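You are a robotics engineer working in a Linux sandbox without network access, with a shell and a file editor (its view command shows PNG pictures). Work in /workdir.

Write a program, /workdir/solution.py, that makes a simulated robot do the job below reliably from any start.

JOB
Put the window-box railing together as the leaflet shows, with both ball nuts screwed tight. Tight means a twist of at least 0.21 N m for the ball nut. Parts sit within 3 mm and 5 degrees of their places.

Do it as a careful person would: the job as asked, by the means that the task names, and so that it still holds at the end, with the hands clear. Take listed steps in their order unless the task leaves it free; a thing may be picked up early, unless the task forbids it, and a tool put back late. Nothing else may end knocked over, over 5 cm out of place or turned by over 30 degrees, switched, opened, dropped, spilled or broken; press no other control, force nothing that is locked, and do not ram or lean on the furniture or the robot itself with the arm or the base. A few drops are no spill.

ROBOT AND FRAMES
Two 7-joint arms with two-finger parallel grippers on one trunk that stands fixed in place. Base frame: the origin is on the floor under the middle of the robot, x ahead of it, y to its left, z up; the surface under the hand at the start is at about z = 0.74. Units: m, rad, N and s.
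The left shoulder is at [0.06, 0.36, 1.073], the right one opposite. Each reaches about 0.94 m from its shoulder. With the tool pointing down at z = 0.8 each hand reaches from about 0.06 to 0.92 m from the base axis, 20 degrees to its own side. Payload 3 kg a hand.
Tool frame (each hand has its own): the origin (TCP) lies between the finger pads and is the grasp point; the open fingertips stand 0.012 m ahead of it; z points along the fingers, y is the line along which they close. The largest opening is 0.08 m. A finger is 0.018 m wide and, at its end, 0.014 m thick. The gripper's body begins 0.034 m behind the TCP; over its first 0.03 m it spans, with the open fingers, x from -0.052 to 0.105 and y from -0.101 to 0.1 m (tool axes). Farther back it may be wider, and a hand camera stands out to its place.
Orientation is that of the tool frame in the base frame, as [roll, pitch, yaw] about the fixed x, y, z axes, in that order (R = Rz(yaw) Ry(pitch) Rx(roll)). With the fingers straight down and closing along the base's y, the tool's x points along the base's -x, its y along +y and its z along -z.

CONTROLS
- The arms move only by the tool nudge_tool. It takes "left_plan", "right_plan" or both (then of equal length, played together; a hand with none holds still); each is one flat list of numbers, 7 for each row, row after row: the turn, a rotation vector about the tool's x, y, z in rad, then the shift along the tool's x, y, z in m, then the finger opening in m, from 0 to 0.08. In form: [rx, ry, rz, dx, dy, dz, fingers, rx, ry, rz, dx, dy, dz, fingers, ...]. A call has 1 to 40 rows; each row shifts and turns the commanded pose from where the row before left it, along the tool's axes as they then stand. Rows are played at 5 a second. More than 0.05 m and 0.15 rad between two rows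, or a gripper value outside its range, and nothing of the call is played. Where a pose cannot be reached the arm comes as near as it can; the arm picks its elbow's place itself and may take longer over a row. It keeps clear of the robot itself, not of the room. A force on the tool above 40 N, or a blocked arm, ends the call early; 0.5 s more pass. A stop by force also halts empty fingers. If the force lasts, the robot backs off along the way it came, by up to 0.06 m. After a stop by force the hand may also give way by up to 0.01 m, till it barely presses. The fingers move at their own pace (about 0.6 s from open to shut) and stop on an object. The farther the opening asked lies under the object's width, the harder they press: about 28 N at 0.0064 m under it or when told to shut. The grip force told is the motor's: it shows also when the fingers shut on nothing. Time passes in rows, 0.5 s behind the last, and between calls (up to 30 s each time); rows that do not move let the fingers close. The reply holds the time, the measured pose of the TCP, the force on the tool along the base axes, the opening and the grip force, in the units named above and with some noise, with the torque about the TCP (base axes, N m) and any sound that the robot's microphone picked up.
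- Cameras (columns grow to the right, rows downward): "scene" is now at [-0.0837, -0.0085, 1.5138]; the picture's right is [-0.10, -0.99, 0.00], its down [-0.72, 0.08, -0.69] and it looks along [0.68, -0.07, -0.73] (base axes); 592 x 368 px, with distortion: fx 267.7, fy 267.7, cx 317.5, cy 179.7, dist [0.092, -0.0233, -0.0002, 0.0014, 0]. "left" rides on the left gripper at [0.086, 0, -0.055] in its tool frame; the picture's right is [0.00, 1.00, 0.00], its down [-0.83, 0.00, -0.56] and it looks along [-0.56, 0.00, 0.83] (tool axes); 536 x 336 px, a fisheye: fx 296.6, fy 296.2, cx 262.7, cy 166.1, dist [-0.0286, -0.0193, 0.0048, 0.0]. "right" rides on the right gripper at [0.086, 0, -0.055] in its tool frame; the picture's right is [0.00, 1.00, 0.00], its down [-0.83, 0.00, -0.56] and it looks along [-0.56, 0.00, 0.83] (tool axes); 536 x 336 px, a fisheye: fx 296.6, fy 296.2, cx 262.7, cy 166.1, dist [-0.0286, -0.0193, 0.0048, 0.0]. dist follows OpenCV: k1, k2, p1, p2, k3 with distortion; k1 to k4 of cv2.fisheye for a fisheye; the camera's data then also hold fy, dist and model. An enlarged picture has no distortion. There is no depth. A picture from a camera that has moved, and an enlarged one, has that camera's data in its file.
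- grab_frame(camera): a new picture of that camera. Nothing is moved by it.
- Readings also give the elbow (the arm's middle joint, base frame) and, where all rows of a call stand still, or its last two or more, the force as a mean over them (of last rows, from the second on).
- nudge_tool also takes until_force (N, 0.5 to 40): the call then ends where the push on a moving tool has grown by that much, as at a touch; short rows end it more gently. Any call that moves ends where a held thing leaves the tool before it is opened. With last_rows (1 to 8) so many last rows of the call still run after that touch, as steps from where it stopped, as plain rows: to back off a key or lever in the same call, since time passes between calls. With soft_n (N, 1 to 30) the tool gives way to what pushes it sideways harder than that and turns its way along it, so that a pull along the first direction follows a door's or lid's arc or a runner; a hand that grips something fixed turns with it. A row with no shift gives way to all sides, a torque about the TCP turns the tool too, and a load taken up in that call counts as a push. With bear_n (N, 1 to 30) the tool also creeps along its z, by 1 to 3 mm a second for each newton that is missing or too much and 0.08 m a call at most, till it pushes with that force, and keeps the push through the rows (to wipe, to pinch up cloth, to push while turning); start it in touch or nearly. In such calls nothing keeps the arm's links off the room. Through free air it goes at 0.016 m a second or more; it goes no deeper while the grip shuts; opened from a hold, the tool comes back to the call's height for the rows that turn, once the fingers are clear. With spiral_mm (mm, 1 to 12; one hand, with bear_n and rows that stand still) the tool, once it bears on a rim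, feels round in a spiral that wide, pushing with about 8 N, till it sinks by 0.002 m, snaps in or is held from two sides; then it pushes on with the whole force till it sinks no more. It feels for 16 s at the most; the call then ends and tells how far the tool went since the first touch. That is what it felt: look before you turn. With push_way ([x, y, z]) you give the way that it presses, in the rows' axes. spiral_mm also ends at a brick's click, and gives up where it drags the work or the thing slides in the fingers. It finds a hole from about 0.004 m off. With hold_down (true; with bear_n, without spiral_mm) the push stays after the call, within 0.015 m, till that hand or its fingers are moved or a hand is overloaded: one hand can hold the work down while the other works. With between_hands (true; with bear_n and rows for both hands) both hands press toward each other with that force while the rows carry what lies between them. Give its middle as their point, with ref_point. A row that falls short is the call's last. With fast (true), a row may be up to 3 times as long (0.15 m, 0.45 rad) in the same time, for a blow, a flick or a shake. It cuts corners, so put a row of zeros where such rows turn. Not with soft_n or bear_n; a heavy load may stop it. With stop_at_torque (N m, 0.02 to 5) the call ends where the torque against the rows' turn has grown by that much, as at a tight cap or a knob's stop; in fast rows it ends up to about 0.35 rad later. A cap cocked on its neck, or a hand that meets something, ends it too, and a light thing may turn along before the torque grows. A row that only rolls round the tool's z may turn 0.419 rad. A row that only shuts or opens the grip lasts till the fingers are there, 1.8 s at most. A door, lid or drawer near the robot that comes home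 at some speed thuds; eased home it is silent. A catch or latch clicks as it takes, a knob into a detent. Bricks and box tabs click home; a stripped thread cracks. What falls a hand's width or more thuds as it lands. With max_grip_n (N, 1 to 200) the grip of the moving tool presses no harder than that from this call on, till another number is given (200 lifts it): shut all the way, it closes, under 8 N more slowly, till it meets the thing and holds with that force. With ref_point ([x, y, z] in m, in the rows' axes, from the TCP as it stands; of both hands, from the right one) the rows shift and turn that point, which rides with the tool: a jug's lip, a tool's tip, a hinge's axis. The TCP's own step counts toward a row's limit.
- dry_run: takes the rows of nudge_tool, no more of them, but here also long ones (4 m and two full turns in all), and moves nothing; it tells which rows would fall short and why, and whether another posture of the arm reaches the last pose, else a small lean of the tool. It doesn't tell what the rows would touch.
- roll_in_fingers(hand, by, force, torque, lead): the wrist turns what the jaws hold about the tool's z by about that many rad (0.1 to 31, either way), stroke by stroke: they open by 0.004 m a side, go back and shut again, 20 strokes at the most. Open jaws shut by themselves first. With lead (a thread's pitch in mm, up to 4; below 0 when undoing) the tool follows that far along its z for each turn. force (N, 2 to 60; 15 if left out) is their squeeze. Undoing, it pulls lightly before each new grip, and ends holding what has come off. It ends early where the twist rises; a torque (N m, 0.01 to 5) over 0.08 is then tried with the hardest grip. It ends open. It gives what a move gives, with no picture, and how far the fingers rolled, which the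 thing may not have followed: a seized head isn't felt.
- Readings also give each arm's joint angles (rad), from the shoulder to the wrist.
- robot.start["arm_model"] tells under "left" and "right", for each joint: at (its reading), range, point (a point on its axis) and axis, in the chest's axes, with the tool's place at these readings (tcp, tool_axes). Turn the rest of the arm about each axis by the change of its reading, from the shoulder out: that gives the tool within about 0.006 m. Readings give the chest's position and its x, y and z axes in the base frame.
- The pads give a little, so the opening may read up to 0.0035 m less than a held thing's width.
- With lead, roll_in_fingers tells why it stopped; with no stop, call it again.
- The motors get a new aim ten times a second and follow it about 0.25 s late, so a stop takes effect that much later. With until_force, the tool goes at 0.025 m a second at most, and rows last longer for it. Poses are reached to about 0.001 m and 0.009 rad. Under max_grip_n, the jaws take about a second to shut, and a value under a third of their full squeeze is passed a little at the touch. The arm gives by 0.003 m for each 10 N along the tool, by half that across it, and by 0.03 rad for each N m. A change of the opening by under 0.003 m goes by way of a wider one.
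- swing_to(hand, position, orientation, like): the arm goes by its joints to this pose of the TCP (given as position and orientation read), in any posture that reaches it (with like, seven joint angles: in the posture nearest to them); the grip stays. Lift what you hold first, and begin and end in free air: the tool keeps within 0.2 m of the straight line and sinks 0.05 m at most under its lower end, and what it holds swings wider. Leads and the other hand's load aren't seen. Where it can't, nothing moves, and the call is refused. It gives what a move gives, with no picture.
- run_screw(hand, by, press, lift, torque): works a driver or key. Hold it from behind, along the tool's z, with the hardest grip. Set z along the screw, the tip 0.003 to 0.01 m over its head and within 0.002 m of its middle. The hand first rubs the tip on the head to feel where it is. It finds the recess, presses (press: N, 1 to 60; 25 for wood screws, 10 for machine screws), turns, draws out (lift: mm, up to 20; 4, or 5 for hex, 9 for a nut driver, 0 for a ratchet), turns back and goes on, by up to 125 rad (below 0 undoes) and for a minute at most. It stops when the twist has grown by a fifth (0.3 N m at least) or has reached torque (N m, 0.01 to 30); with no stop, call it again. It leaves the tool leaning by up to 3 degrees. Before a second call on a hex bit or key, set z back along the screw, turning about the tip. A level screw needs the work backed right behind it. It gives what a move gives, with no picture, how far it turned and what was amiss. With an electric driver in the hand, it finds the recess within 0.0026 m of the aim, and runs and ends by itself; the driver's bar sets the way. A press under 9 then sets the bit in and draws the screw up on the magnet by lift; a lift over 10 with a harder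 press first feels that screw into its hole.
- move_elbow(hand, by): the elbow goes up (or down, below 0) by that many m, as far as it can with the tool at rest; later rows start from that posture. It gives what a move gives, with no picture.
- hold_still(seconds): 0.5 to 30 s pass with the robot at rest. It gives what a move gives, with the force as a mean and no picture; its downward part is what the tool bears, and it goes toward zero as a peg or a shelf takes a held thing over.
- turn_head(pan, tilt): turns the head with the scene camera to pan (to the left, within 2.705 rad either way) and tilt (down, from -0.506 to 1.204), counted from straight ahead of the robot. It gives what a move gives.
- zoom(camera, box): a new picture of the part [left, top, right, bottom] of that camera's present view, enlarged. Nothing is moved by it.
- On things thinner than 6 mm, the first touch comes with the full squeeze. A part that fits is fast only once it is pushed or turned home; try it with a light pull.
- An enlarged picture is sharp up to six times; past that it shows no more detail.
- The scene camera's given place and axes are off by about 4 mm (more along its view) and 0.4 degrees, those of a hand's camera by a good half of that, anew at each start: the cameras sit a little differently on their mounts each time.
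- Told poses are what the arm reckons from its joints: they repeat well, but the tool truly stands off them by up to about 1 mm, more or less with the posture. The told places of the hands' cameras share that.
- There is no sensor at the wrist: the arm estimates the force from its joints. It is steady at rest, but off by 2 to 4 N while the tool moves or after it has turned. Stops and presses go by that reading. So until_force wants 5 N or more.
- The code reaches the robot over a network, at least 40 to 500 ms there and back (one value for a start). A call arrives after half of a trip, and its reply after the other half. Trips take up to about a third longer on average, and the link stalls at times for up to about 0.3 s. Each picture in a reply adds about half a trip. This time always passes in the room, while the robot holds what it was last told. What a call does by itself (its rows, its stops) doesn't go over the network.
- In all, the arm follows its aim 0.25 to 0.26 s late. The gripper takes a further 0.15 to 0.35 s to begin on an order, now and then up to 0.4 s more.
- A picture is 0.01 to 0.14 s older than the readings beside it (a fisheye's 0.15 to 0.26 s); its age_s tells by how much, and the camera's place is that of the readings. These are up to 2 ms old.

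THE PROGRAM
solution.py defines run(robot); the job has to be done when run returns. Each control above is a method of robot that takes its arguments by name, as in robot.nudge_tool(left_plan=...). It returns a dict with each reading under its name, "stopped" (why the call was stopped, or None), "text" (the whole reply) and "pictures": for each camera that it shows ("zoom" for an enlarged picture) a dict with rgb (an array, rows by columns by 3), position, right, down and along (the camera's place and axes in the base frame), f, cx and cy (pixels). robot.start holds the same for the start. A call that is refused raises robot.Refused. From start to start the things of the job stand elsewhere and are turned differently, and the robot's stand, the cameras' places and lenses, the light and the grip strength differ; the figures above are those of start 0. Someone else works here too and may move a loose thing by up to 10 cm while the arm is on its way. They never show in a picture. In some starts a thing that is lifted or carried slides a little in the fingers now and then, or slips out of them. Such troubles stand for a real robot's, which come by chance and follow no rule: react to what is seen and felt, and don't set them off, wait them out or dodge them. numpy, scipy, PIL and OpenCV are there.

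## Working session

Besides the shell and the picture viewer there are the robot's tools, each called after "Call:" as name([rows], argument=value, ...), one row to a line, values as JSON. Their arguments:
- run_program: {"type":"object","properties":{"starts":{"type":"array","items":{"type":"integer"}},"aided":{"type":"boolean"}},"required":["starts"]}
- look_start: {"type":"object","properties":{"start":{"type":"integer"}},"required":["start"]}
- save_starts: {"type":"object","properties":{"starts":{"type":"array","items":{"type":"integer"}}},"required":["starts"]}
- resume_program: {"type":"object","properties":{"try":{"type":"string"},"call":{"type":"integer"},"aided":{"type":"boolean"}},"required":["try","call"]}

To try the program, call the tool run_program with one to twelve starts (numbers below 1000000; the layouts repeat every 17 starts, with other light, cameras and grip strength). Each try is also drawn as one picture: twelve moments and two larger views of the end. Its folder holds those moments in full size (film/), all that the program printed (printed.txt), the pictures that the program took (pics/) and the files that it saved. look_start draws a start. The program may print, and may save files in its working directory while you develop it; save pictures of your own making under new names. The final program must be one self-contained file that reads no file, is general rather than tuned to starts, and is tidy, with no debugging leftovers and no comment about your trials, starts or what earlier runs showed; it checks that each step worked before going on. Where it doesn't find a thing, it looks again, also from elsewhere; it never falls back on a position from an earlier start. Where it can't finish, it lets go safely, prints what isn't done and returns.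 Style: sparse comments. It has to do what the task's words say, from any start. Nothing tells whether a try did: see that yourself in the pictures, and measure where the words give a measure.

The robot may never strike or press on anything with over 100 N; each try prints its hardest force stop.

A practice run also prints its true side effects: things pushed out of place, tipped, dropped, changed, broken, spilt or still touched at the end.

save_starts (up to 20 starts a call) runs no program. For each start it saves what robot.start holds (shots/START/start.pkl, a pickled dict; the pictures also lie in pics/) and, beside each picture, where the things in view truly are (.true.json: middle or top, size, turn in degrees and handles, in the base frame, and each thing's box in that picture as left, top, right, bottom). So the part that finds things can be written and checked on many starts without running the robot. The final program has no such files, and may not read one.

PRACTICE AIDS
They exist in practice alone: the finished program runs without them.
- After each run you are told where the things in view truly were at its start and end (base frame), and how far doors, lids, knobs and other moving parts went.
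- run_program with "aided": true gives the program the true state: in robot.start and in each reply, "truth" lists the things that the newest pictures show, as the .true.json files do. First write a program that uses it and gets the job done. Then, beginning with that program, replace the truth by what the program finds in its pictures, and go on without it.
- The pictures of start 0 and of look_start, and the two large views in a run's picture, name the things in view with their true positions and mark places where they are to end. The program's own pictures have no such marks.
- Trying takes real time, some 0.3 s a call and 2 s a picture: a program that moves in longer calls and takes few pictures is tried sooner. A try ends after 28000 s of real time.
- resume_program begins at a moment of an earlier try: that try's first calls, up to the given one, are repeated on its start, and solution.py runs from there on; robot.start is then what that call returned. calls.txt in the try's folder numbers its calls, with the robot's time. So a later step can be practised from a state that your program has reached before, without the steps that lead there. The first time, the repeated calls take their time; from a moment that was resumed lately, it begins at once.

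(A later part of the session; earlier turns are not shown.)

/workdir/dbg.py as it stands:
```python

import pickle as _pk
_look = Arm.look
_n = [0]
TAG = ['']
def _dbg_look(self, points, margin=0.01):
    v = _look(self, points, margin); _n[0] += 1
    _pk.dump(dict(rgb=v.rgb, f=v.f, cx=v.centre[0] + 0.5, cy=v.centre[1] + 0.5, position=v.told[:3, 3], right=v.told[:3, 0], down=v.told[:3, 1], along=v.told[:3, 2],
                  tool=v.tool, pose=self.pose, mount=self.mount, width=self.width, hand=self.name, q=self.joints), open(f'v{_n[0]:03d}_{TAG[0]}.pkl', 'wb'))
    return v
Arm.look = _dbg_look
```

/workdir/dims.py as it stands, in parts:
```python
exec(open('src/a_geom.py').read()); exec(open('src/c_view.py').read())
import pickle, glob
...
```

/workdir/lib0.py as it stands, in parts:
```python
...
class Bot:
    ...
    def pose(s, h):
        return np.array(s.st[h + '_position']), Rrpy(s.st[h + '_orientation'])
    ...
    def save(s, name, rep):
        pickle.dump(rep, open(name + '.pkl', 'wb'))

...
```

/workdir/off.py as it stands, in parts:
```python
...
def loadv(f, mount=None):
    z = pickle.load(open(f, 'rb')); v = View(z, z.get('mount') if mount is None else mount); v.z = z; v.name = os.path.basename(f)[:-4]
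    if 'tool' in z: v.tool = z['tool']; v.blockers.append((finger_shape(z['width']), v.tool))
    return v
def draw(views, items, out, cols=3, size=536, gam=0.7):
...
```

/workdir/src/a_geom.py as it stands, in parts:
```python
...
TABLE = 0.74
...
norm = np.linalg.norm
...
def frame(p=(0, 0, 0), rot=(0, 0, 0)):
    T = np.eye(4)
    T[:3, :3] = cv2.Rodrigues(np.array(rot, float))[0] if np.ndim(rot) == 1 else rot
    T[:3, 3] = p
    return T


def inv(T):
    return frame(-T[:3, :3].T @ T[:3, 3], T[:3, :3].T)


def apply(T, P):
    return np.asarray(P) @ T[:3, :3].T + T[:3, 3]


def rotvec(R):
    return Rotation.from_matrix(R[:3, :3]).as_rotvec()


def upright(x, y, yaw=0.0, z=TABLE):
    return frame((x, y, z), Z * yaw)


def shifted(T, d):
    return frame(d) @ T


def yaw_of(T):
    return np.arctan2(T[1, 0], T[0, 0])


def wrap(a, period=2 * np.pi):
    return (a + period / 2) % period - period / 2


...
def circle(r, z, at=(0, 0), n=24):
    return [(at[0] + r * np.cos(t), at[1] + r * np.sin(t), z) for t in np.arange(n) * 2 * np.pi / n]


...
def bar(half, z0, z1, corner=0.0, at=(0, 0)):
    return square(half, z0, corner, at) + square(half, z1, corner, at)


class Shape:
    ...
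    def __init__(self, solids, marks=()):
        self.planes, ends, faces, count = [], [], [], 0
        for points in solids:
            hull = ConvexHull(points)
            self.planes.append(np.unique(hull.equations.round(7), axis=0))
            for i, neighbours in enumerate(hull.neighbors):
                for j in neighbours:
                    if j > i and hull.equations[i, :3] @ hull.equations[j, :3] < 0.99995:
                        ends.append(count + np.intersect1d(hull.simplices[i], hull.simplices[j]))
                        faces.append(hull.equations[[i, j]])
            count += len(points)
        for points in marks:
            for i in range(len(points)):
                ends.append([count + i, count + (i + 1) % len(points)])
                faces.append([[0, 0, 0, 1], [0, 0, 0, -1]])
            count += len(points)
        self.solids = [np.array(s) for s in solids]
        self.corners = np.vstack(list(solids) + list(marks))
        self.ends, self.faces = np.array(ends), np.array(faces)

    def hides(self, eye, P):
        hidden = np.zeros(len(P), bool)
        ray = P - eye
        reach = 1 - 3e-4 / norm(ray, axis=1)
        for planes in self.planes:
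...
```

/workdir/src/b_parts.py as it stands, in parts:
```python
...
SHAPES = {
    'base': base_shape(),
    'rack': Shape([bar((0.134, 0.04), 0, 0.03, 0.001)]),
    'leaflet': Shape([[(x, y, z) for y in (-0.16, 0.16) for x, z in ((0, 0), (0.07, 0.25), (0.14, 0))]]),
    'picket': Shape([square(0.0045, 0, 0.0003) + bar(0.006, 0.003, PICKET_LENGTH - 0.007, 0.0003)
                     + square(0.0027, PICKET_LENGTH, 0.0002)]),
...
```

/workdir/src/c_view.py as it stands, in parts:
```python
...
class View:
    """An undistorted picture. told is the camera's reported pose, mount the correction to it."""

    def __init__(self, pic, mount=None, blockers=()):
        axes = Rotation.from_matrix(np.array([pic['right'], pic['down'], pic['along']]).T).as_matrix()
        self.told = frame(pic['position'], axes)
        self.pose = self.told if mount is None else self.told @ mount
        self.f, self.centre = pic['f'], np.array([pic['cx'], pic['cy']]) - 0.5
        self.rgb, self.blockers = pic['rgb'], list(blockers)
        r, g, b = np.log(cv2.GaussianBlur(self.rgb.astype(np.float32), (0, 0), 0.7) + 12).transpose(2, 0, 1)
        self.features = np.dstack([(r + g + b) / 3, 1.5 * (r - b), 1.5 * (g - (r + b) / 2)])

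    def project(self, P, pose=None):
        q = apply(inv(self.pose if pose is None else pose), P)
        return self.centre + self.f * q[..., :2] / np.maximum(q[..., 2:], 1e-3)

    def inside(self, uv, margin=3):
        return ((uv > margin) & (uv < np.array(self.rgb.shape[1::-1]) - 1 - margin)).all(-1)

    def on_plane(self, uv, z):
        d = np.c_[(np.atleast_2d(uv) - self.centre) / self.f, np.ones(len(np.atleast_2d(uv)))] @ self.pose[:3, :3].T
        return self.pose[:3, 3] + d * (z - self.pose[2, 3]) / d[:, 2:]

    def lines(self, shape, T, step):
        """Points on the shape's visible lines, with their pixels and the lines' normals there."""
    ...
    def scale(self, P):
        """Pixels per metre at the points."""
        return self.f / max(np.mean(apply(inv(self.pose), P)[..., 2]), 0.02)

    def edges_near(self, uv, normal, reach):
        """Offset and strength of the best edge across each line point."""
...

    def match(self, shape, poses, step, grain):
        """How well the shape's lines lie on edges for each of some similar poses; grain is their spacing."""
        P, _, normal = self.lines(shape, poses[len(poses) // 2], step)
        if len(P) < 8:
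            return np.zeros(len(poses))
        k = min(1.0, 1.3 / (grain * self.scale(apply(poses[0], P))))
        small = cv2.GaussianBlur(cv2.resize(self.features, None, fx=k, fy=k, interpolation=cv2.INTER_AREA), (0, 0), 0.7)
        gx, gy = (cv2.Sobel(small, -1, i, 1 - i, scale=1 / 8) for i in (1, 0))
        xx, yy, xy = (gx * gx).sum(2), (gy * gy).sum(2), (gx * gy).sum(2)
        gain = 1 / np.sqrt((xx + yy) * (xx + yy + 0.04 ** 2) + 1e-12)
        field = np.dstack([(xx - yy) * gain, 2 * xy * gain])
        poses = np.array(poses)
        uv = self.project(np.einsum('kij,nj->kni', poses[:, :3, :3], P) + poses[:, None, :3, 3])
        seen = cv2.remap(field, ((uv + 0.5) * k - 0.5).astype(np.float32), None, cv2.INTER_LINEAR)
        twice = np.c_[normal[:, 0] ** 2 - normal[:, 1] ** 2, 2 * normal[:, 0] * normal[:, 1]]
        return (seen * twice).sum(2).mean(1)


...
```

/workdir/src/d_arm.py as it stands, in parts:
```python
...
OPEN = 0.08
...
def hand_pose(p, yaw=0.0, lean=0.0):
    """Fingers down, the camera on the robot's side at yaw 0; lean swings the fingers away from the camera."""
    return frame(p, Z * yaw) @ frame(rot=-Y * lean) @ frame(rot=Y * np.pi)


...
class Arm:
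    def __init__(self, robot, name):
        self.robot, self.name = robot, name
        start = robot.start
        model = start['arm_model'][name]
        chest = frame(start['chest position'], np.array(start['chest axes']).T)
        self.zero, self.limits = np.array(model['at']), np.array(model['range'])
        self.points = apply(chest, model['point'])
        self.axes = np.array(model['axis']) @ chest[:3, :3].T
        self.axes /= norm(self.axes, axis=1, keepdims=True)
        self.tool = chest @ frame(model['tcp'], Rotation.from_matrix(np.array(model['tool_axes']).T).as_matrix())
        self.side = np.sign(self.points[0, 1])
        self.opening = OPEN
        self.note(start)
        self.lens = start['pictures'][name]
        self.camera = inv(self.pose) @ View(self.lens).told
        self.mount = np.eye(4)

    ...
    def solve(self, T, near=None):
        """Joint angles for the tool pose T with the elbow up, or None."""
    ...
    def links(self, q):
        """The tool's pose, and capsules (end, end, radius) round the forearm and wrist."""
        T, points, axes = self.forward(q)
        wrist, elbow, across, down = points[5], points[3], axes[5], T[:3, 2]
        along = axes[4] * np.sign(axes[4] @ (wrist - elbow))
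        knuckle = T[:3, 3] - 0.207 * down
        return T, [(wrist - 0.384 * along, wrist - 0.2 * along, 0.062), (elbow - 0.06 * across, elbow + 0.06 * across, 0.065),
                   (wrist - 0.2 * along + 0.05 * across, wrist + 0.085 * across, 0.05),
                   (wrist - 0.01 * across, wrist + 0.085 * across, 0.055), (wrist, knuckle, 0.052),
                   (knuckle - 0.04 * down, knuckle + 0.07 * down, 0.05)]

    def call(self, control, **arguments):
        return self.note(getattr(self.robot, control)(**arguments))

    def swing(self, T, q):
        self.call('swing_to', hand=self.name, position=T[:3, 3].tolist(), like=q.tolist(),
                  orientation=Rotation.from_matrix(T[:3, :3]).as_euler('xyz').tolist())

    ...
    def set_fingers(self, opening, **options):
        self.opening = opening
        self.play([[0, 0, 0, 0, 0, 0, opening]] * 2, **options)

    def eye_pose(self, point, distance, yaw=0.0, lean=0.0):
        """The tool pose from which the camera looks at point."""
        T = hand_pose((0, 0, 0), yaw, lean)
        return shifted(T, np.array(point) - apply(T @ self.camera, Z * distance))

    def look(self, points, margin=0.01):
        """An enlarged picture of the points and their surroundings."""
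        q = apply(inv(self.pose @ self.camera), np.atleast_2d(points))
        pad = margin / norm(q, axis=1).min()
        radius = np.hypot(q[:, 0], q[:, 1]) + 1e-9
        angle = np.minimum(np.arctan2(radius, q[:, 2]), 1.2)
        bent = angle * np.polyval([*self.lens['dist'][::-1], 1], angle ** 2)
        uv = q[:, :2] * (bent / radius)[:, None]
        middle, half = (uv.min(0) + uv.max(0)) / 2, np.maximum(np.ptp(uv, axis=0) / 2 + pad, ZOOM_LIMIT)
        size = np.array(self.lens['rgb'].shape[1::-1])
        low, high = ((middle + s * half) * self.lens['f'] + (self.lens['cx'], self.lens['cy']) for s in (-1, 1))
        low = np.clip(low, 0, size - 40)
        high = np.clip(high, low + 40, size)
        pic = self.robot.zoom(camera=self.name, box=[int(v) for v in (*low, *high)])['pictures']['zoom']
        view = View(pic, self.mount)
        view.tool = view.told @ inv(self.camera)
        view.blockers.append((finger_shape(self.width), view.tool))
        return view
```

```bash
cd /workdir; python3 - <<'E'
import re
p='src/b_parts.py'; s=open(p).read()
s=s.replace("bar((0.134, 0.04), 0, 0.03, 0.001)","bar((0.1325, 0.0403), 0, 0.04)")
s=s.replace("for y in (-0.16, 0.16) for x, z in ((0, 0), (0.07, 0.25), (0.14, 0))","for y in (-0.21, 0.21) for x, z in ((0, 0), (0.155, 0.257), (0.16, 0))")
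open(p,'w').write(s)
p='src/d_arm.py'; s=open(p).read()
s=s.replace("points[3], axes[5], T[:3, 2]","points[3], -self.side * axes[5], T[:3, 2]")
open(p,'w').write(s)
p='src/c_view.py'; s=open(p).read()
i=s.index("    def match(self"); 
s=s[:i]+'''    def match(self, shape, T, offsets, grain):
        """How well the shape's lines lie on edges with its pose T moved by each offset; grain is their spacing."""
        P, _, normal = self.lines(shape, T, max(1.5 * grain, shape.size / 40))
        if len(P) < 8:
            return np.zeros(len(offsets))
        k = min(1.0, 0.8 ** round(np.log(1.3 / (grain * self.scale(apply(T, P)))) / np.log(0.8)))
        if k not in self.fields:
            small = cv2.resize(self.features, None, fx=k, fy=k, interpolation=cv2.INTER_AREA)
            gx, gy = (cv2.Sobel(cv2.GaussianBlur(small, (0, 0), 0.6), -1, i, 1 - i, scale=1 / 8) for i in (1, 0))
            xx, yy, xy = (gx * gx).sum(2), (gy * gy).sum(2), (gx * gy).sum(2)
            self.fields[k] = np.dstack([xx - yy, 2 * xy]) / np.sqrt((xx + yy) * (xx + yy + 0.08 ** 2) + 1e-12)[..., None]
        uv = self.project(apply(T, P) + offsets[:, None])
        seen = cv2.remap(self.fields[k], ((uv + 0.5) * k - 0.5).astype(np.float32), None, cv2.INTER_LINEAR)
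        twice = np.c_[normal[:, 0] ** 2 - normal[:, 1] ** 2, 2 * normal[:, 0] * normal[:, 1]]
        return (seen * twice).sum(2).mean(1)

    def silhouette(self, things, grow=0):
        mask = np.zeros(self.rgb.shape[:2], np.uint8)
        for shape, T in things:
            for solid in shape.solids:
                if apply(inv(self.pose) @ T, solid)[:, 2].min() > 0.02:
                    cv2.fillConvexPoly(mask, cv2.convexHull(self.project(apply(T, solid)).round().astype(np.int32)), 1)
        return cv2.dilate(mask, np.ones((2 * grow + 1,) * 2, np.uint8)) > 0

    def colours(self, table_points):
        """How much each pixel looks like each material, judged against the table's colour."""
        uv = self.project(table_points)
        u, v = uv[self.inside(uv)].astype(int).T
        free = ~self.silhouette(self.blockers)[v, u]
        table = np.median(self.features[v[free], u[free]] if free.sum() > 20 else self.features.reshape(-1, 3), axis=0)
        light, red, green = (self.features - table).transpose(2, 0, 1)

        def over(value, soft):
            return np.clip(0.5 + value / soft, 0, 1)

        return {'iron': over(-red - 0.22, 0.15) * over(-light - 0.3, 0.25),
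                'brass': over(red - 0.4, 0.3) * over(green - 0.13, 0.1),
                'wood': over(red - 0.22, 0.2) * over(0.13 - green, 0.1),
                'zinc': over(-red - 0.25, 0.15) * over(light + 0.7, 0.25),
                'paper': over(light - 0.12, 0.15) * over(-red - 0.08, 0.1) * over(red + 0.42, 0.1)}


def search(views, shape, starts, span, grain, axes=(X, Y)):
    """The best match among the start poses, each moved over a grid."""
    steps = np.arange(-round(span / grain), round(span / grain) + 1) * grain
    offsets = np.array(list(itertools.product(steps, repeat=len(axes)))) @ np.array(axes)
    scores = np.array([np.mean([v.match(shape, T, offsets, grain) for v in views], axis=0) for T in starts])
    i, j = np.unravel_index(np.argmax(scores), scores.shape)
    return shifted(starts[i], offsets[j])


def fit(views, shape, pose_of, spread, reach=0.002):
    """Adjusts x, from zero, till the lines of the shape at pose_of(x, view) lie on the pictures' edges.

    Gives x and the share of the lines that the pictures bear out."""
    spread = np.array(spread, float)
    x, support = np.zeros(len(spread)), 0.0
    for reach in np.geomspace(reach, 0.0005, 4):
        found = []
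        for view in views:
            T = pose_of(x, view)
            P, uv, normal = view.lines(shape, T, min(shape.size / 50, 0.002))
            if len(P) >= 8:
                pixels = max(reach * view.scale(apply(T, P)), 2)
                offset, strength = view.edges_near(uv, normal, pixels)
                found.append((view, P, uv + offset[:, None] * normal, normal, pixels / 3, strength))
        if not found:
            return x, 0.0
        strength = np.concatenate([f[5] for f in found])

        def misses(x):
            return np.concatenate([((v.project(apply(pose_of(x, v), P)) - uv) * n).sum(1) / s
                                   for v, P, uv, n, s, _ in found])

        J = np.array([misses(x + d) - misses(x) for d in np.diag(spread * 1e-2)]).T / 1e-2
        for _ in range(5):
            r = misses(x)
            w = 0.5 * strength ** 2 / (strength ** 2 + 0.02 ** 2) / (1 + r ** 2) ** 2
            x -= spread * np.linalg.solve(J.T @ (w[:, None] * J) + np.eye(len(x)), J.T @ (w * r) + x / spread)
        support = np.mean((np.abs(misses(x)) < 1.5) & (strength > 0.012))
    return x, support


def refine(views, shape, T, spread=(0.005, 0.005, 0.0005, 0, 0, 0.1), reach=0.002):
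    """Fits the pose T; spread is how far it may be off along and about its own axes."""
    x, support = fit(views, shape, lambda x, _: T @ frame(x[:3], x[3:]), np.maximum(spread, 1e-7), reach)
    return T @ frame(x[:3], x[3:]), support


# ---------------------------------------------------------------- finding things on the table

CELL, CORNER, CELLS = 0.002, np.array([0.2, -0.8]), (450, 780)
LOOKS = {'base': ('iron', (0.04, 0.1, 0.16)), 'rack': ('wood', (0.01, 0.035)), 'rail': ('iron', (0.012,)),
         'post collar': ('iron', (0.005, 0.012)), 'picket collar': ('iron', (0.005, 0.012)),
         'finial': ('brass', (0.005, 0.02, 0.04)), 'ball nut': ('brass', (0.02,))}


def table_grid(centre, half):
    return np.array([(centre[0] + x, centre[1] + y, TABLE) for x in np.arange(-half[0], half[0], 0.02)
                     for y in np.arange(-half[1], half[1], 0.02)])


def layer(views, material, z):
    """The material's share in all pictures of each cell of the level plane at height z."""
    total, count = np.zeros(CELLS, np.float32), np.zeros(CELLS, np.float32)
    cells = np.array([[0, CELL, CORNER[0]], [CELL, 0, CORNER[1]], [0, 0, TABLE + z], [0, 0, 1]])
    for view in views:
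        lens = np.array([[view.f, 0, view.centre[0]], [0, view.f, view.centre[1]], [0, 0, 1]])
        seen = np.dstack([view.materials[material] * view.free, view.free]).astype(np.float32)
        flat = cv2.warpPerspective(seen, lens @ inv(view.pose)[:3] @ cells, CELLS[::-1],
                                   flags=cv2.INTER_LINEAR | cv2.WARP_INVERSE_MAP)
        total, count = total + flat[..., 0], count + flat[..., 1]
    return total / np.maximum(count, 0.5)


def candidates(views, kind, yaws, number):
    """Poses where the kind's cross sections are filled with its material and their surroundings are not."""
    shape, (material, heights) = SHAPES[kind], LOOKS[kind]
    layers = [layer(views, material, z) for z in heights]
    half = int(np.abs(shape.corners[:, :2]).max() * 1.3 / CELL) + 8
    grid = np.mgrid[-half:half + 1, -half:half + 1].transpose(1, 2, 0) * CELL
    scores = []
    for yaw in yaws:
        score = 0
        for z, filled in zip(heights, layers):
            inner = shape.holds(apply(frame(rot=-Z * yaw), np.dstack([grid, np.full(grid.shape[:2], z)])))
            far = cv2.distanceTransform((~inner).astype(np.uint8), cv2.DIST_L2, 3)
            ring = (far > 2) & (far < 7)
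            score = score + cv2.filter2D(filled, -1, (inner / inner.sum() - 0.8 * ring / ring.sum()).astype(np.float32))
        scores.append(score / len(heights))
    best, which, poses = np.max(scores, axis=0), np.argmax(scores, axis=0), []
    while len(poses) < number and best.max() > 0.2:
        i, j = np.unravel_index(np.argmax(best), CELLS)
        poses.append(upright(*(CORNER + CELL * np.array([i, j])), yaws[which[i, j]]))
        cv2.circle(best, (int(j), int(i)), 12, 0, -1)
    return poses


def prepare(views, table_points, known):
    for view in views:
        view.materials = view.colours(table_points)
        view.free = ~(view.silhouette(view.blockers, 6) | view.silhouette(known, 3))
        view.blockers = view.blockers[:1 if view.tool is not None else 0] + list(known)


def settle(views, kind, T, span, grain, turns):
    shape = SHAPES[kind]
    T = search(views, shape, [T @ frame(rot=Z * a) for a in turns], span, grain)
    return refine(views, shape, T, reach=1.5 * grain)


def find_base(views, span):
    found = [settle(views, 'base', T, span, 0.004, (-0.06, -0.03, 0, 0.03, 0.06))
             for T in candidates(views, 'base', np.arange(-1.5, 1.6, 0.075), 3)]
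    return max(found, key=lambda f: f[1], default=(None, 0))


def find_leaflet(view):
    paper = cv2.morphologyEx((view.materials['paper'] > 0.5).astype(np.uint8), cv2.MORPH_CLOSE, np.ones((7, 7)))
    best = None, 0
    for contour in cv2.findContours(cv2.morphologyEx(paper, cv2.MORPH_OPEN, np.ones((9, 9))), 0, 2)[0]:
        ends = view.on_plane(cv2.approxPolyDP(cv2.convexHull(contour), 4, True)[:, 0], TABLE)
        for a, b in zip(ends, np.roll(ends, 1, axis=0)):
            if 0.2 < norm(a - b) < 0.5 and abs(a[0] - b[0]) < abs(a[1] - b[1]) and 0.4 < a[0] < 1.2:
                T = upright(*((a + b) / 2)[:2], wrap(np.arctan2(a[0] - b[0], b[1] - a[1]), np.pi))
                T = search([view], SHAPES['leaflet'], [T], 0.1, 0.008)
                found = settle([view], 'leaflet', T, 0.016, 0.004, (-0.06, -0.03, 0, 0.03, 0.06))
                best = max(best, found, key=lambda f: f[1])
    return best
'''
s=s.replace("self.rgb, self.blockers = pic['rgb'], list(blockers)","self.rgb, self.tool, self.blockers, self.fields = pic['rgb'], None, [], {}").replace(", blockers=()):","):")
open(p,'w').write(s)
p='src/a_geom.py'; s=open(p).read()
s=s.replace("""        self.ends, self.faces = np.array(ends), np.array(faces)
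""","""        self.ends, self.faces = np.array(ends), np.array(faces)
        self.size = norm(np.ptp(self.corners, axis=0))

    def holds(self, P):
        return np.any([(P @ planes[:, :3].T + planes[:, 3]).max(-1) <= 0 for planes in self.planes], axis=0)
""")
open(p,'w').write(s)
E
cat > t1.py <<'E'
from off import *
out=[];it=[]
for r in ('006_start0','006_start13'):
    R=f'runs/{r}/'
    S=[loadv(R+f'scene{i}.pkl') for i in range(3)]
    t=time.time()
    prepare(S,table_grid((0.62,0),(0.2,0.45)),[])
    B,s=find_base(S[1:],0.03); print(B[:3,3],yaw_of(B),s,time.time()-t)
    Lf,s=find_leaflet(S[0]); print(Lf[:3,3],yaw_of(Lf),s,time.time()-t)
    out+=[S[0]]; it+=[[(SHAPES['base'],B),(SHAPES['leaflet'],Lf)]]
    V=[loadv(f) for f in sorted(glob.glob(R+'v*.pkl'))]
    prepare(V,table_grid(B[:2,3],(0.2,0.45)),[])
    for v in (S[0],V[2],V[6]):
        w=View(v.z); m=v.materials; w.rgb=(np.dstack([m['brass']+m['wood']*0.5+m['paper'],m['brass']+m['paper']+0.4*m['zinc'],m['iron']+m['paper']]).clip(0,1)*255).astype(np.uint8); out.append(w); it.append([])
draw(out,lambda k:it[k],'pics/a.png',4,400)
E
python3 t1.py
```

```text
[0.69009913 0.0465766  0.74135027] 0.0019375824037972417 0.8067349926793558 11.702085733413696
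[ 0.90938157 -0.26628883  0.74151718] -0.030681121588787864 0.5596919127086007 11.738301753997803
[ 0.58176602 -0.04154534  0.73871147] -0.007327774833580847 0.9007798960138648 12.018935441970825
[ 0.80369188 -0.37282211  0.74094269] 0.027077003712191988 0.7227214377406932 12.061184644699097
```

View /workdir/pics/a.png

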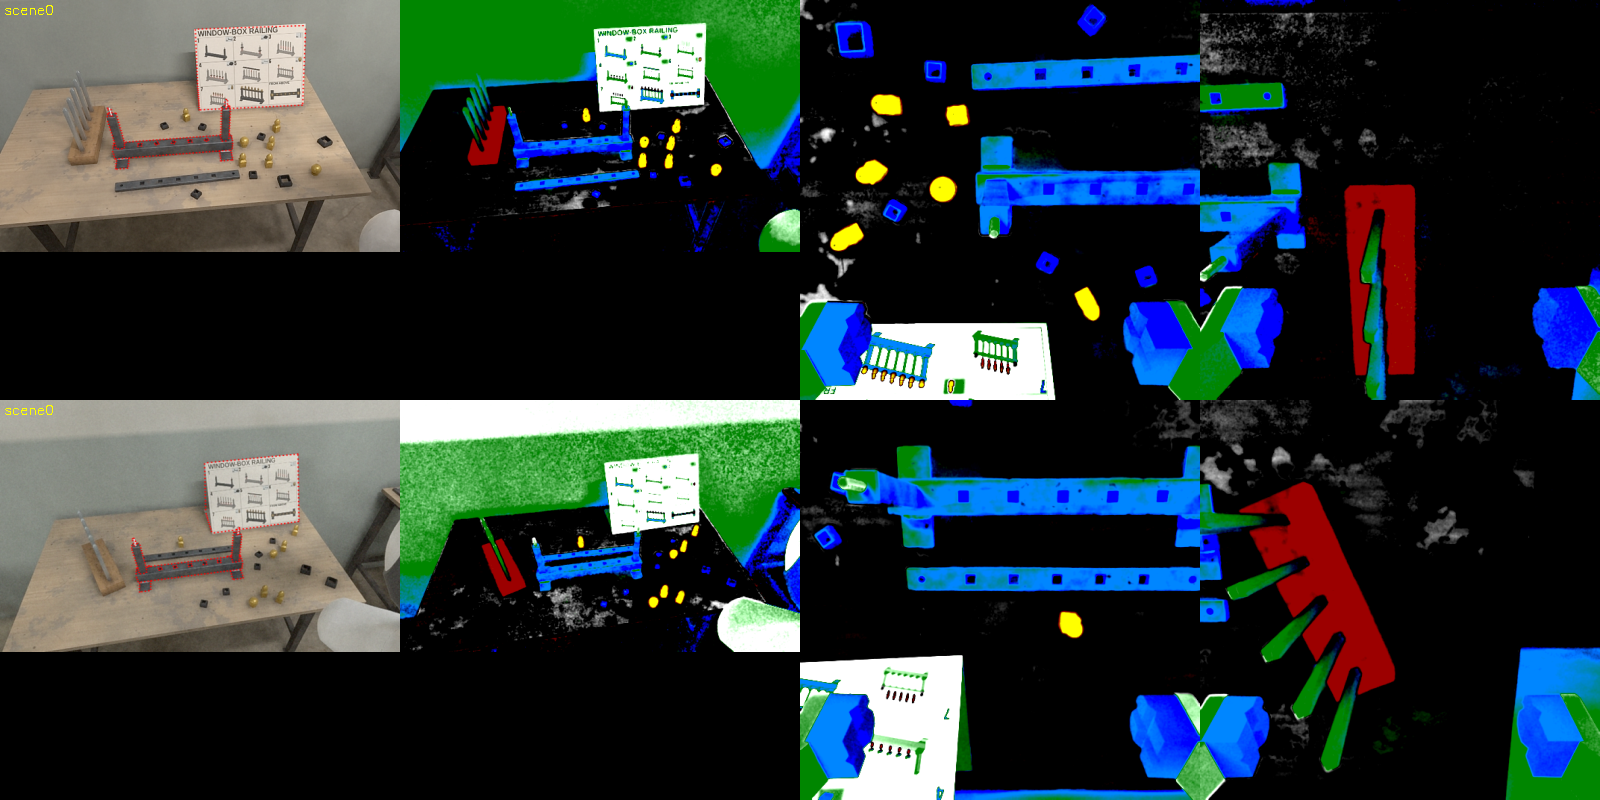

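```bash
cd /workdir; python3 - <<'E'
p='src/c_view.py'; s=open(p).read()
old=s[s.index("    scores = []\n    for yaw in yaws:"):s.index("    best, which, poses")]
new='''    kernels = []
    for z in heights:
        inner = shape.holds(np.dstack([grid, np.full(grid.shape[:2], z)]))
        far = cv2.distanceTransform((~inner).astype(np.uint8), cv2.DIST_L2, 3)
        ring = (far > 2) & (far < 7)
        kernels.append((inner / inner.sum() - 0.8 * ring / ring.sum()).astype(np.float32) / len(heights))
    turns = [cv2.getRotationMatrix2D((half, half), np.degrees(yaw), 1) for yaw in yaws]
    scores = [sum(cv2.filter2D(filled, -1, cv2.warpAffine(k, turn, k.shape)) for filled, k in zip(layers, kernels))
              for turn in turns]
'''
s=s.replace(old,new).replace("np.arange(-1.5, 1.6, 0.075)","np.arange(-0.9, 0.91, 0.075)")
open(p,'w').write(s)
p='src/d_arm.py'; s=open(p).read()
s=s.replace("""    def call(self, control, **arguments):
""","""    def call(self, control, **arguments):
        self.rested = control == 'hold_still'
""").replace("self.opening = OPEN\n","self.opening, self.rested = OPEN, True\n").replace('''surroundings."""
''','''surroundings."""
        if not self.rested:
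            self.call('hold_still', seconds=0.5)
''')
open(p,'w').write(s)
E
cat > exp1.py <<'E'

def run(robot):
    L, R = Arm(robot, 'left'), Arm(robot, 'right')
    def sw(a, T):
        q = a.solve(T)
        if q is None: print('no ik', TAG[0], T[:3, 3]); return False
        a.swing(T, q); return True
    park = lambda a: sw(a, hand_pose((0.3, a.side * 0.62, 1.15), a.side * 0.6))
    park(L); park(R)
    robot.turn_head(pan=0.0, tilt=0.72); robot.hold_still(seconds=0.5)
    lens = robot.start['pictures']['scene']; S = []
    for i, (a, b) in enumerate(((-0.62, 0.2), (-0.15, 0.67))):
        box = [lens['cx'] + a * lens['f'], lens['cy'] - 0.36 * lens['f'], lens['cx'] + b * lens['f'], lens['cy'] + 0.36 * lens['f']]
        z = robot.zoom(camera='scene', box=[int(v) for v in box])['pictures']['zoom']; S.append(View(z))
        _pk.dump(z, open(f'scene{i}.pkl', 'wb'))
    prepare(S, table_grid((0.62, 0), (0.2, 0.45)), [])
    B, s = find_base(S, 0.03); print(np.round(B[:3, 3], 3), round(yaw_of(B), 3), round(s, 2))
    for a, spots in ((R, [(-0.09, -0.47), (0.11, -0.47), (0.11, -0.22), (-0.09, -0.22)]), (L, [(-0.09, 0.28), (0.11, 0.28), (0.11, 0.03), (-0.09, 0.03)])):
        for x, y in spots:
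            P = B[:3, 3] + (x, y, 0); TAG[0] = 'survey'
            if sw(a, a.eye_pose(P, 0.45, 0, -0.3)): a.look(P, 0.24)
        TAG[0] = 'cal'
        y = a.side * 0.175
        if sw(a, hand_pose(apply(B, (0, 0, 0.29)), 0)): a.look(apply(B, [(0, -0.12, 0.04), (0, 0.12, 0.04)]), 0.03)
        for yaw, lean in ((-2.4 * a.side, 0), (-1.2 * a.side, 0), (0, 0), (1.2 * a.side, 0), (0, 0.35)):
            if sw(a, hand_pose(apply(B, (0, y, 0.27)), yaw, lean)): a.look(apply(B, [(0, y, 0.205), (0, y, 0.02), (0, y * 0.65, 0.04)]), 0.015)
        TAG[0] = 'fing'
        sw(a, hand_pose(apply(B, (-0.1, y, 0.3)), 0, -0.5))
        a.set_fingers(0.02); a.look(a.pose[:3, 3], 0.03); a.set_fingers(OPEN)
        park(a)
E
cat src/*.py dbg.py exp1.py > solution.py
```

```text
(no output)
```

Call:
run_program(starts=[0,1,7])

```text
start 0: the program ran to its end; ended at 106 s after 72 calls; force stops 0; side effects: none; picture: runs/007_start0/film.png
truly, at the start (base frame, m): picket middle [0.691, 0.351, 0.848], turned -89.0 degrees; small collar middle [0.803, -0.055, 0.748], turned -117.0 degrees; finial middle [0.673, -0.283, 0.768], turned 143.0 degrees; picket middle [0.743, 0.352, 0.848], turned -89.0 degrees; small collar middle [0.552, -0.198, 0.748], turned 176.0 degrees; finial middle [0.858, 0.002, 0.768], turned -149.0 degrees; picket middle [0.795, 0.352, 0.848], turned -89.0 degrees; small collar middle [0.496, -0.012, 0.748], turned 139.0 degrees; finial middle [0.603, -0.172, 0.768], turned -173.0 degrees; picket middle [0.847, 0.353, 0.848], turned -89.0 degrees; small collar middle [0.727, -0.262, 0.748], turned -31.0 degrees; finial middle [0.591, -0.257, 0.768], turned 1.0 degrees; picket middle [0.899, 0.353, 0.848], turned -89.0 degrees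; small collar middle [0.824, 0.086, 0.748], turned 23.0 degrees; finial middle [0.759, -0.323, 0.768], turned 113.0 degrees; top rail middle [0.552, 0.04, 0.747], turned -88.0 degrees
truly, at the end (base frame, m): picket middle [0.691, 0.351, 0.848], turned -89.0 degrees; small collar middle [0.803, -0.055, 0.748], turned -117.0 degrees; finial middle [0.673, -0.283, 0.768], turned 143.0 degrees; picket middle [0.743, 0.352, 0.848], turned -89.0 degrees; small collar middle [0.552, -0.198, 0.748], turned 176.0 degrees; finial middle [0.858, 0.002, 0.768], turned -149.0 degrees; picket middle [0.795, 0.352, 0.848], turned -89.0 degrees; small collar middle [0.496, -0.012, 0.748], turned 139.0 degrees; finial middle [0.603, -0.172, 0.768], turned -173.0 degrees; picket middle [0.847, 0.353, 0.848], turned -89.0 degrees; small collar middle [0.727, -0.262, 0.748], turned -31.0 degrees; finial middle [0.591, -0.257, 0.768], turned 1.0 degrees; picket middle [0.899, 0.353, 0.848], turned -89.0 degrees; small collar middle [0.824, 0.086, 0.748], turned 23.0 degrees; finial middle [0.759, -0.323, 0.768], turned 113.0 degrees; top rail middle [0.552, 0.04, 0.747], turned -88.0 degrees
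[0.69  0.046 0.741] 0.001 0.93
no ik survey [ 0.73415217 -0.17459238  1.0949797 ]
no ik survey [0.73371989 0.07535037 1.09412829]

start 1: the program ran to its end; ended at 131 s after 75 calls; force stops 0; side effects: none; picture: runs/007_start1/film.png
truly, at the start (base frame, m): picket middle [0.591, 0.248, 0.848], turned -72.0 degrees; small collar middle [0.497, -0.499, 0.748], turned 90.0 degrees; finial middle [0.497, -0.34, 0.768], turned -54.0 degrees; picket middle [0.64, 0.264, 0.848], turned -72.0 degrees; small collar middle [0.528, -0.443, 0.748], turned -139.0 degrees; finial middle [0.514, -0.114, 0.768], turned 7.0 degrees; picket middle [0.69, 0.279, 0.848], turned -72.0 degrees; small collar middle [0.588, -0.106, 0.748], turned 69.0 degrees; finial middle [0.796, -0.514, 0.768], turned 164.0 degrees; picket middle [0.739, 0.295, 0.848], turned -72.0 degrees; small collar middle [0.82, -0.193, 0.748], turned -112.0 degrees; finial middle [0.78, -0.463, 0.768], turned -58.0 degrees; picket middle [0.789, 0.311, 0.848], turned -72.0 degrees; small collar middle [0.689, -0.295, 0.748], turned 33.0 degrees; finial middle [0.794, 0.007, 0.768], turned -167.0 degrees; top rail middle [0.494, 0.133, 0.747], turned 91.0 degrees
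truly, at the end (base frame, m): picket middle [0.591, 0.248, 0.848], turned -72.0 degrees; small collar middle [0.497, -0.499, 0.748], turned 90.0 degrees; finial middle [0.497, -0.34, 0.768], turned -54.0 degrees; picket middle [0.64, 0.264, 0.848], turned -72.0 degrees; small collar middle [0.528, -0.443, 0.748], turned -139.0 degrees; finial middle [0.514, -0.114, 0.768], turned 7.0 degrees; picket middle [0.69, 0.279, 0.848], turned -72.0 degrees; small collar middle [0.588, -0.106, 0.748], turned 69.0 degrees; finial middle [0.796, -0.514, 0.768], turned 164.0 degrees; picket middle [0.739, 0.295, 0.848], turned -72.0 degrees; small collar middle [0.82, -0.193, 0.748], turned -112.0 degrees; finial middle [0.78, -0.463, 0.768], turned -58.0 degrees; picket middle [0.789, 0.311, 0.848], turned -72.0 degrees; small collar middle [0.689, -0.295, 0.748], turned 33.0 degrees; finial middle [0.794, 0.007, 0.768], turned -167.0 degrees; top rail middle [0.494, 0.133, 0.747], turned 91.0 degrees
[ 0.692 -0.049  0.739] 0.008 0.82
no ik survey [ 0.73596789 -0.0193343   1.09226124]

start 7: the program ran to its end; ended at 115 s after 78 calls; force stops 0; side effects: none; picture: runs/007_start7/film.png
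truly, at the start (base frame, m): picket middle [0.531, 0.362, 0.848], turned -98.0 degrees; small collar middle [0.736, -0.179, 0.748], turned 55.0 degrees; finial middle [0.489, -0.487, 0.768], turned -25.0 degrees; picket middle [0.582, 0.355, 0.848], turned -98.0 degrees; small collar middle [0.623, -0.453, 0.748], turned 157.0 degrees; finial middle [0.739, -0.242, 0.768], turned 90.0 degrees; picket middle [0.634, 0.347, 0.848], turned -98.0 degrees; small collar middle [0.389, -0.314, 0.748], turned -100.0 degrees; finial middle [0.535, -0.237, 0.768], turned 133.0 degrees; picket middle [0.685, 0.34, 0.848], turned -98.0 degrees; small collar middle [0.743, -0.125, 0.748], turned 56.0 degrees; finial middle [0.727, -0.044, 0.768], turned 163.0 degrees; picket middle [0.737, 0.333, 0.848], turned -98.0 degrees; small collar middle [0.69, -0.505, 0.748], turned -21.0 degrees; finial middle [0.644, -0.341, 0.768], turned 20.0 degrees; top rail middle [0.443, 0.046, 0.747], turned -104.0 degrees
truly, at the end (base frame, m): picket middle [0.531, 0.362, 0.848], turned -98.0 degrees; small collar middle [0.736, -0.179, 0.748], turned 55.0 degrees; finial middle [0.489, -0.487, 0.768], turned -25.0 degrees; picket middle [0.582, 0.355, 0.848], turned -98.0 degrees; small collar middle [0.623, -0.453, 0.748], turned 157.0 degrees; finial middle [0.739, -0.242, 0.768], turned 90.0 degrees; picket middle [0.634, 0.347, 0.848], turned -98.0 degrees; small collar middle [0.389, -0.314, 0.748], turned -100.0 degrees; finial middle [0.535, -0.237, 0.768], turned 133.0 degrees; picket middle [0.685, 0.34, 0.848], turned -98.0 degrees; small collar middle [0.743, -0.125, 0.748], turned 56.0 degrees; finial middle [0.727, -0.044, 0.768], turned 163.0 degrees; picket middle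 [0.737, 0.333, 0.848], turned -98.0 degrees; small collar middle [0.69, -0.505, 0.748], turned -21.0 degrees; finial middle [0.644, -0.341, 0.768], turned 20.0 degrees; top rail middle [0.443, 0.046, 0.747], turned -104.0 degrees
[0.58  0.001 0.739] -0.0 0.92
```

```bash
cd /workdir; cat > t2.py <<'E'
from off import *
def calibrate(views, B, zsp=0.001, tilt=0.0005, mount=np.eye(4), reach=0.003):
    for v in views: v.pose = v.told @ mount
    f = lambda x, v: v.pose @ inv(v.pose @ frame(x[:3], x[3:6])) @ B @ frame(x[6:9], x[9:])
    x, s = fit(views, SHAPES['base'], f, [0.002] * 3 + [0.004] * 3 + [0.005, 0.005, zsp, tilt, tilt, 0.02], reach)
    mount = mount @ frame(x[:3], x[3:6])
    for v in views: v.pose = v.told @ mount
    return mount, B @ frame(x[6:9], x[9:]), s
def show(M): return np.round(np.r_[M[:3, 3], rotvec(M)] * 1000, 2)
if __name__ == '__main__':
  FV = []
  for R in sys.argv[1:]:
    R += '/'
    S = [loadv(R + f'scene{i}.pkl') for i in range(2)]; t = time.time()
    prepare(S, table_grid((0.62, 0), (0.2, 0.45)), []); B0, s = find_base(S, 0.03)
    for h in ('right', 'left'):
        V = [v for v in map(loadv, sorted(glob.glob(R + 'v*cal.pkl'))) if v.z['hand'] == h]
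        B, s = settle(V[:1], 'base', upright(*B0[:2, 3], yaw_of(B0)), 0.018, 0.002, (-0.02, 0, 0.02)); B = upright(*B[:2, 3], yaw_of(B))
        M, B1, s = calibrate(V, B, reach=0.004); M, B1, s = calibrate(V, B1, mount=M, reach=0.001)
        print(R, h, len(V), show(M), show(B1), round(s, 2), round(time.time() - t, 1))
        for v in V:
            T, s = refine([v], SHAPES['base'], B1, (0.002, 0.002, 0.002, 0, 0, 0.01), 0.001); print('     ', show(inv(B1) @ T)[[0, 1, 2, 5]], round(s, 2))
        fv = [v for v in map(loadv, sorted(glob.glob(R + 'v*fing.pkl'))) if v.z['hand'] == h][0]; fv.pose = fv.told @ M; FV.append(fv)
        np.save(R + f'mount_{h}.npy', M)
  # fingers re-projected onto the tool's plane x = 0.009
  ims = []
  for v in FV:
      g = np.mgrid[-0.03:0.02:0.0001, -0.04:0.04:0.0001]; P = np.dstack([np.full(g.shape[1:], 0.009), g[1], g[0]])
      uv = v.project(apply(v.tool, P)).astype(np.float32); im = cv2.remap(v.rgb, uv, None, cv2.INTER_LINEAR); im = (255 * (im / 255.) ** 0.7).astype(np.uint8)
      w = v.z['width'] / 2
      for y in (-w, w, -w - 0.014, w + 0.014): im[::4, int(round(400 + y * 1e4))] = (255, 0, 0)
      im[420, ::4] = (255, 0, 0); ims.append(im[150:, 50:750])
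  Image.fromarray(np.vstack([np.hstack(ims[i:i + 2]) for i in range(0, len(ims), 2)])).save('pics/a.png')
E
python3 t2.py runs/007*
```

```text
runs/007_start0/ right 6 [ 0.73 -1.95  0.48  4.66  0.27  2.63] [ 6.9055e+02  5.0610e+01  7.3908e+02  7.4000e-01 -9.1000e-01  3.4000e-01] 0.79 1.9
      [ 0.13  0.25 -0.4   0.22] 0.89
      [ 0.06 -0.07  0.24  0.25] 0.84
      [-0.15 -0.04 -0.01 -0.13] 0.69
      [ 0.02 -0.19 -0.07  0.06] 0.94
      [ 0.5  -0.26 -0.86 -1.71] 0.79
      [-0.17  0.05 -0.15  2.32] 0.88
runs/007_start0/ left 6 [-2.95  0.68 -1.8  -4.53  0.6   3.17] [ 6.9043e+02  5.0350e+01  7.3928e+02 -1.3000e-01 -9.6000e-01 -3.5000e-01] 0.73 2.4
      [-0.04  0.31  0.12  1.42] 0.65
      [-0.13 -0.05 -0.19 -0.15] 0.83
      [ 0.47 -0.06 -0.25  2.22] 0.65
      [ 0.03 -0.14  0.08  0.73] 0.84
      [ 0.17  0.11 -0.45  0.94] 0.81
      [-0.2   0.04  0.45  0.22] 0.76
runs/007_start1/ right 6 [-1.55  0.57 -0.38 -5.13 -5.09  4.25] [ 6.8966e+02 -4.9290e+01  7.3979e+02 -1.0000e+00 -1.1000e-01 -1.5300e+00] 0.67 1.7
      [ 0.02 -0.21  0.04  0.82] 0.9
      [ 0.12  0.08  0.26 -0.49] 0.54
      [-0.01 -0.69  0.32 -1.56] 0.85
      [-0.17 -0.03  0.69  0.2 ] 0.92
      [ 1.51 -1.03 -1.01 -3.16] 0.59
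      [ 0.21  0.01 -0.28 -0.63] 0.94
runs/007_start1/ left 6 [-0.22 -2.32 -2.04 -0.67  2.48 -0.55] [ 6.8921e+02 -5.0130e+01  7.3910e+02 -5.4000e-01 -1.2300e+00  5.3000e-01] 0.78 2.1
      [ 0.17  0.58 -0.81  0.61] 0.74
      [-0.03  0.01 -0.25 -0.4 ] 0.86
      [ 0.47 -0.03  0.08  3.36] 0.78
      [-0.   -0.04 -0.01  0.09] 0.87
      [-0.12  0.25 -0.41 -1.61] 0.84
      [-0.15  0.18 -0.23 -2.7 ] 0.95
runs/007_start7/ right 6 [-0.63 -1.49  1.68 -3.97 -0.47  2.32] [590.35   1.47 740.     3.16   0.94   1.11] 0.82 1.8
      [ 0.14  0.31 -0.43 -0.39] 0.92
      [ 0.2  -0.26  0.82 -0.28] 0.86
      [-0.01  0.16  0.49  1.21] 0.83
      [ 0.07 -0.02 -0.2  -0.52] 0.92
      [ 0.19 -0.13 -0.53 -0.41] 0.83
      [-0.03  0.03 -0.12  0.82] 0.89
runs/007_start7/ left 6 [ 1.28  0.25 -3.81 -0.76 -1.13 -1.27] [ 5.9069e+02  6.4000e-01  7.4013e+02  8.7000e-01 -4.4000e-01 -7.7000e-01] 0.83 2.2
      [-0.02 -0.09  0.03  0.5 ] 0.91
      [ 0.07  0.1   0.34 -0.45] 0.91
      [-0.37 -0.12 -0.15 -2.12] 0.84
      [0.05 0.24 0.02 0.48] 0.95
      [ 0.22  0.03 -0.05  0.73] 0.82
      [-0.03 -0.02 -0.09 -0.64] 0.94
```

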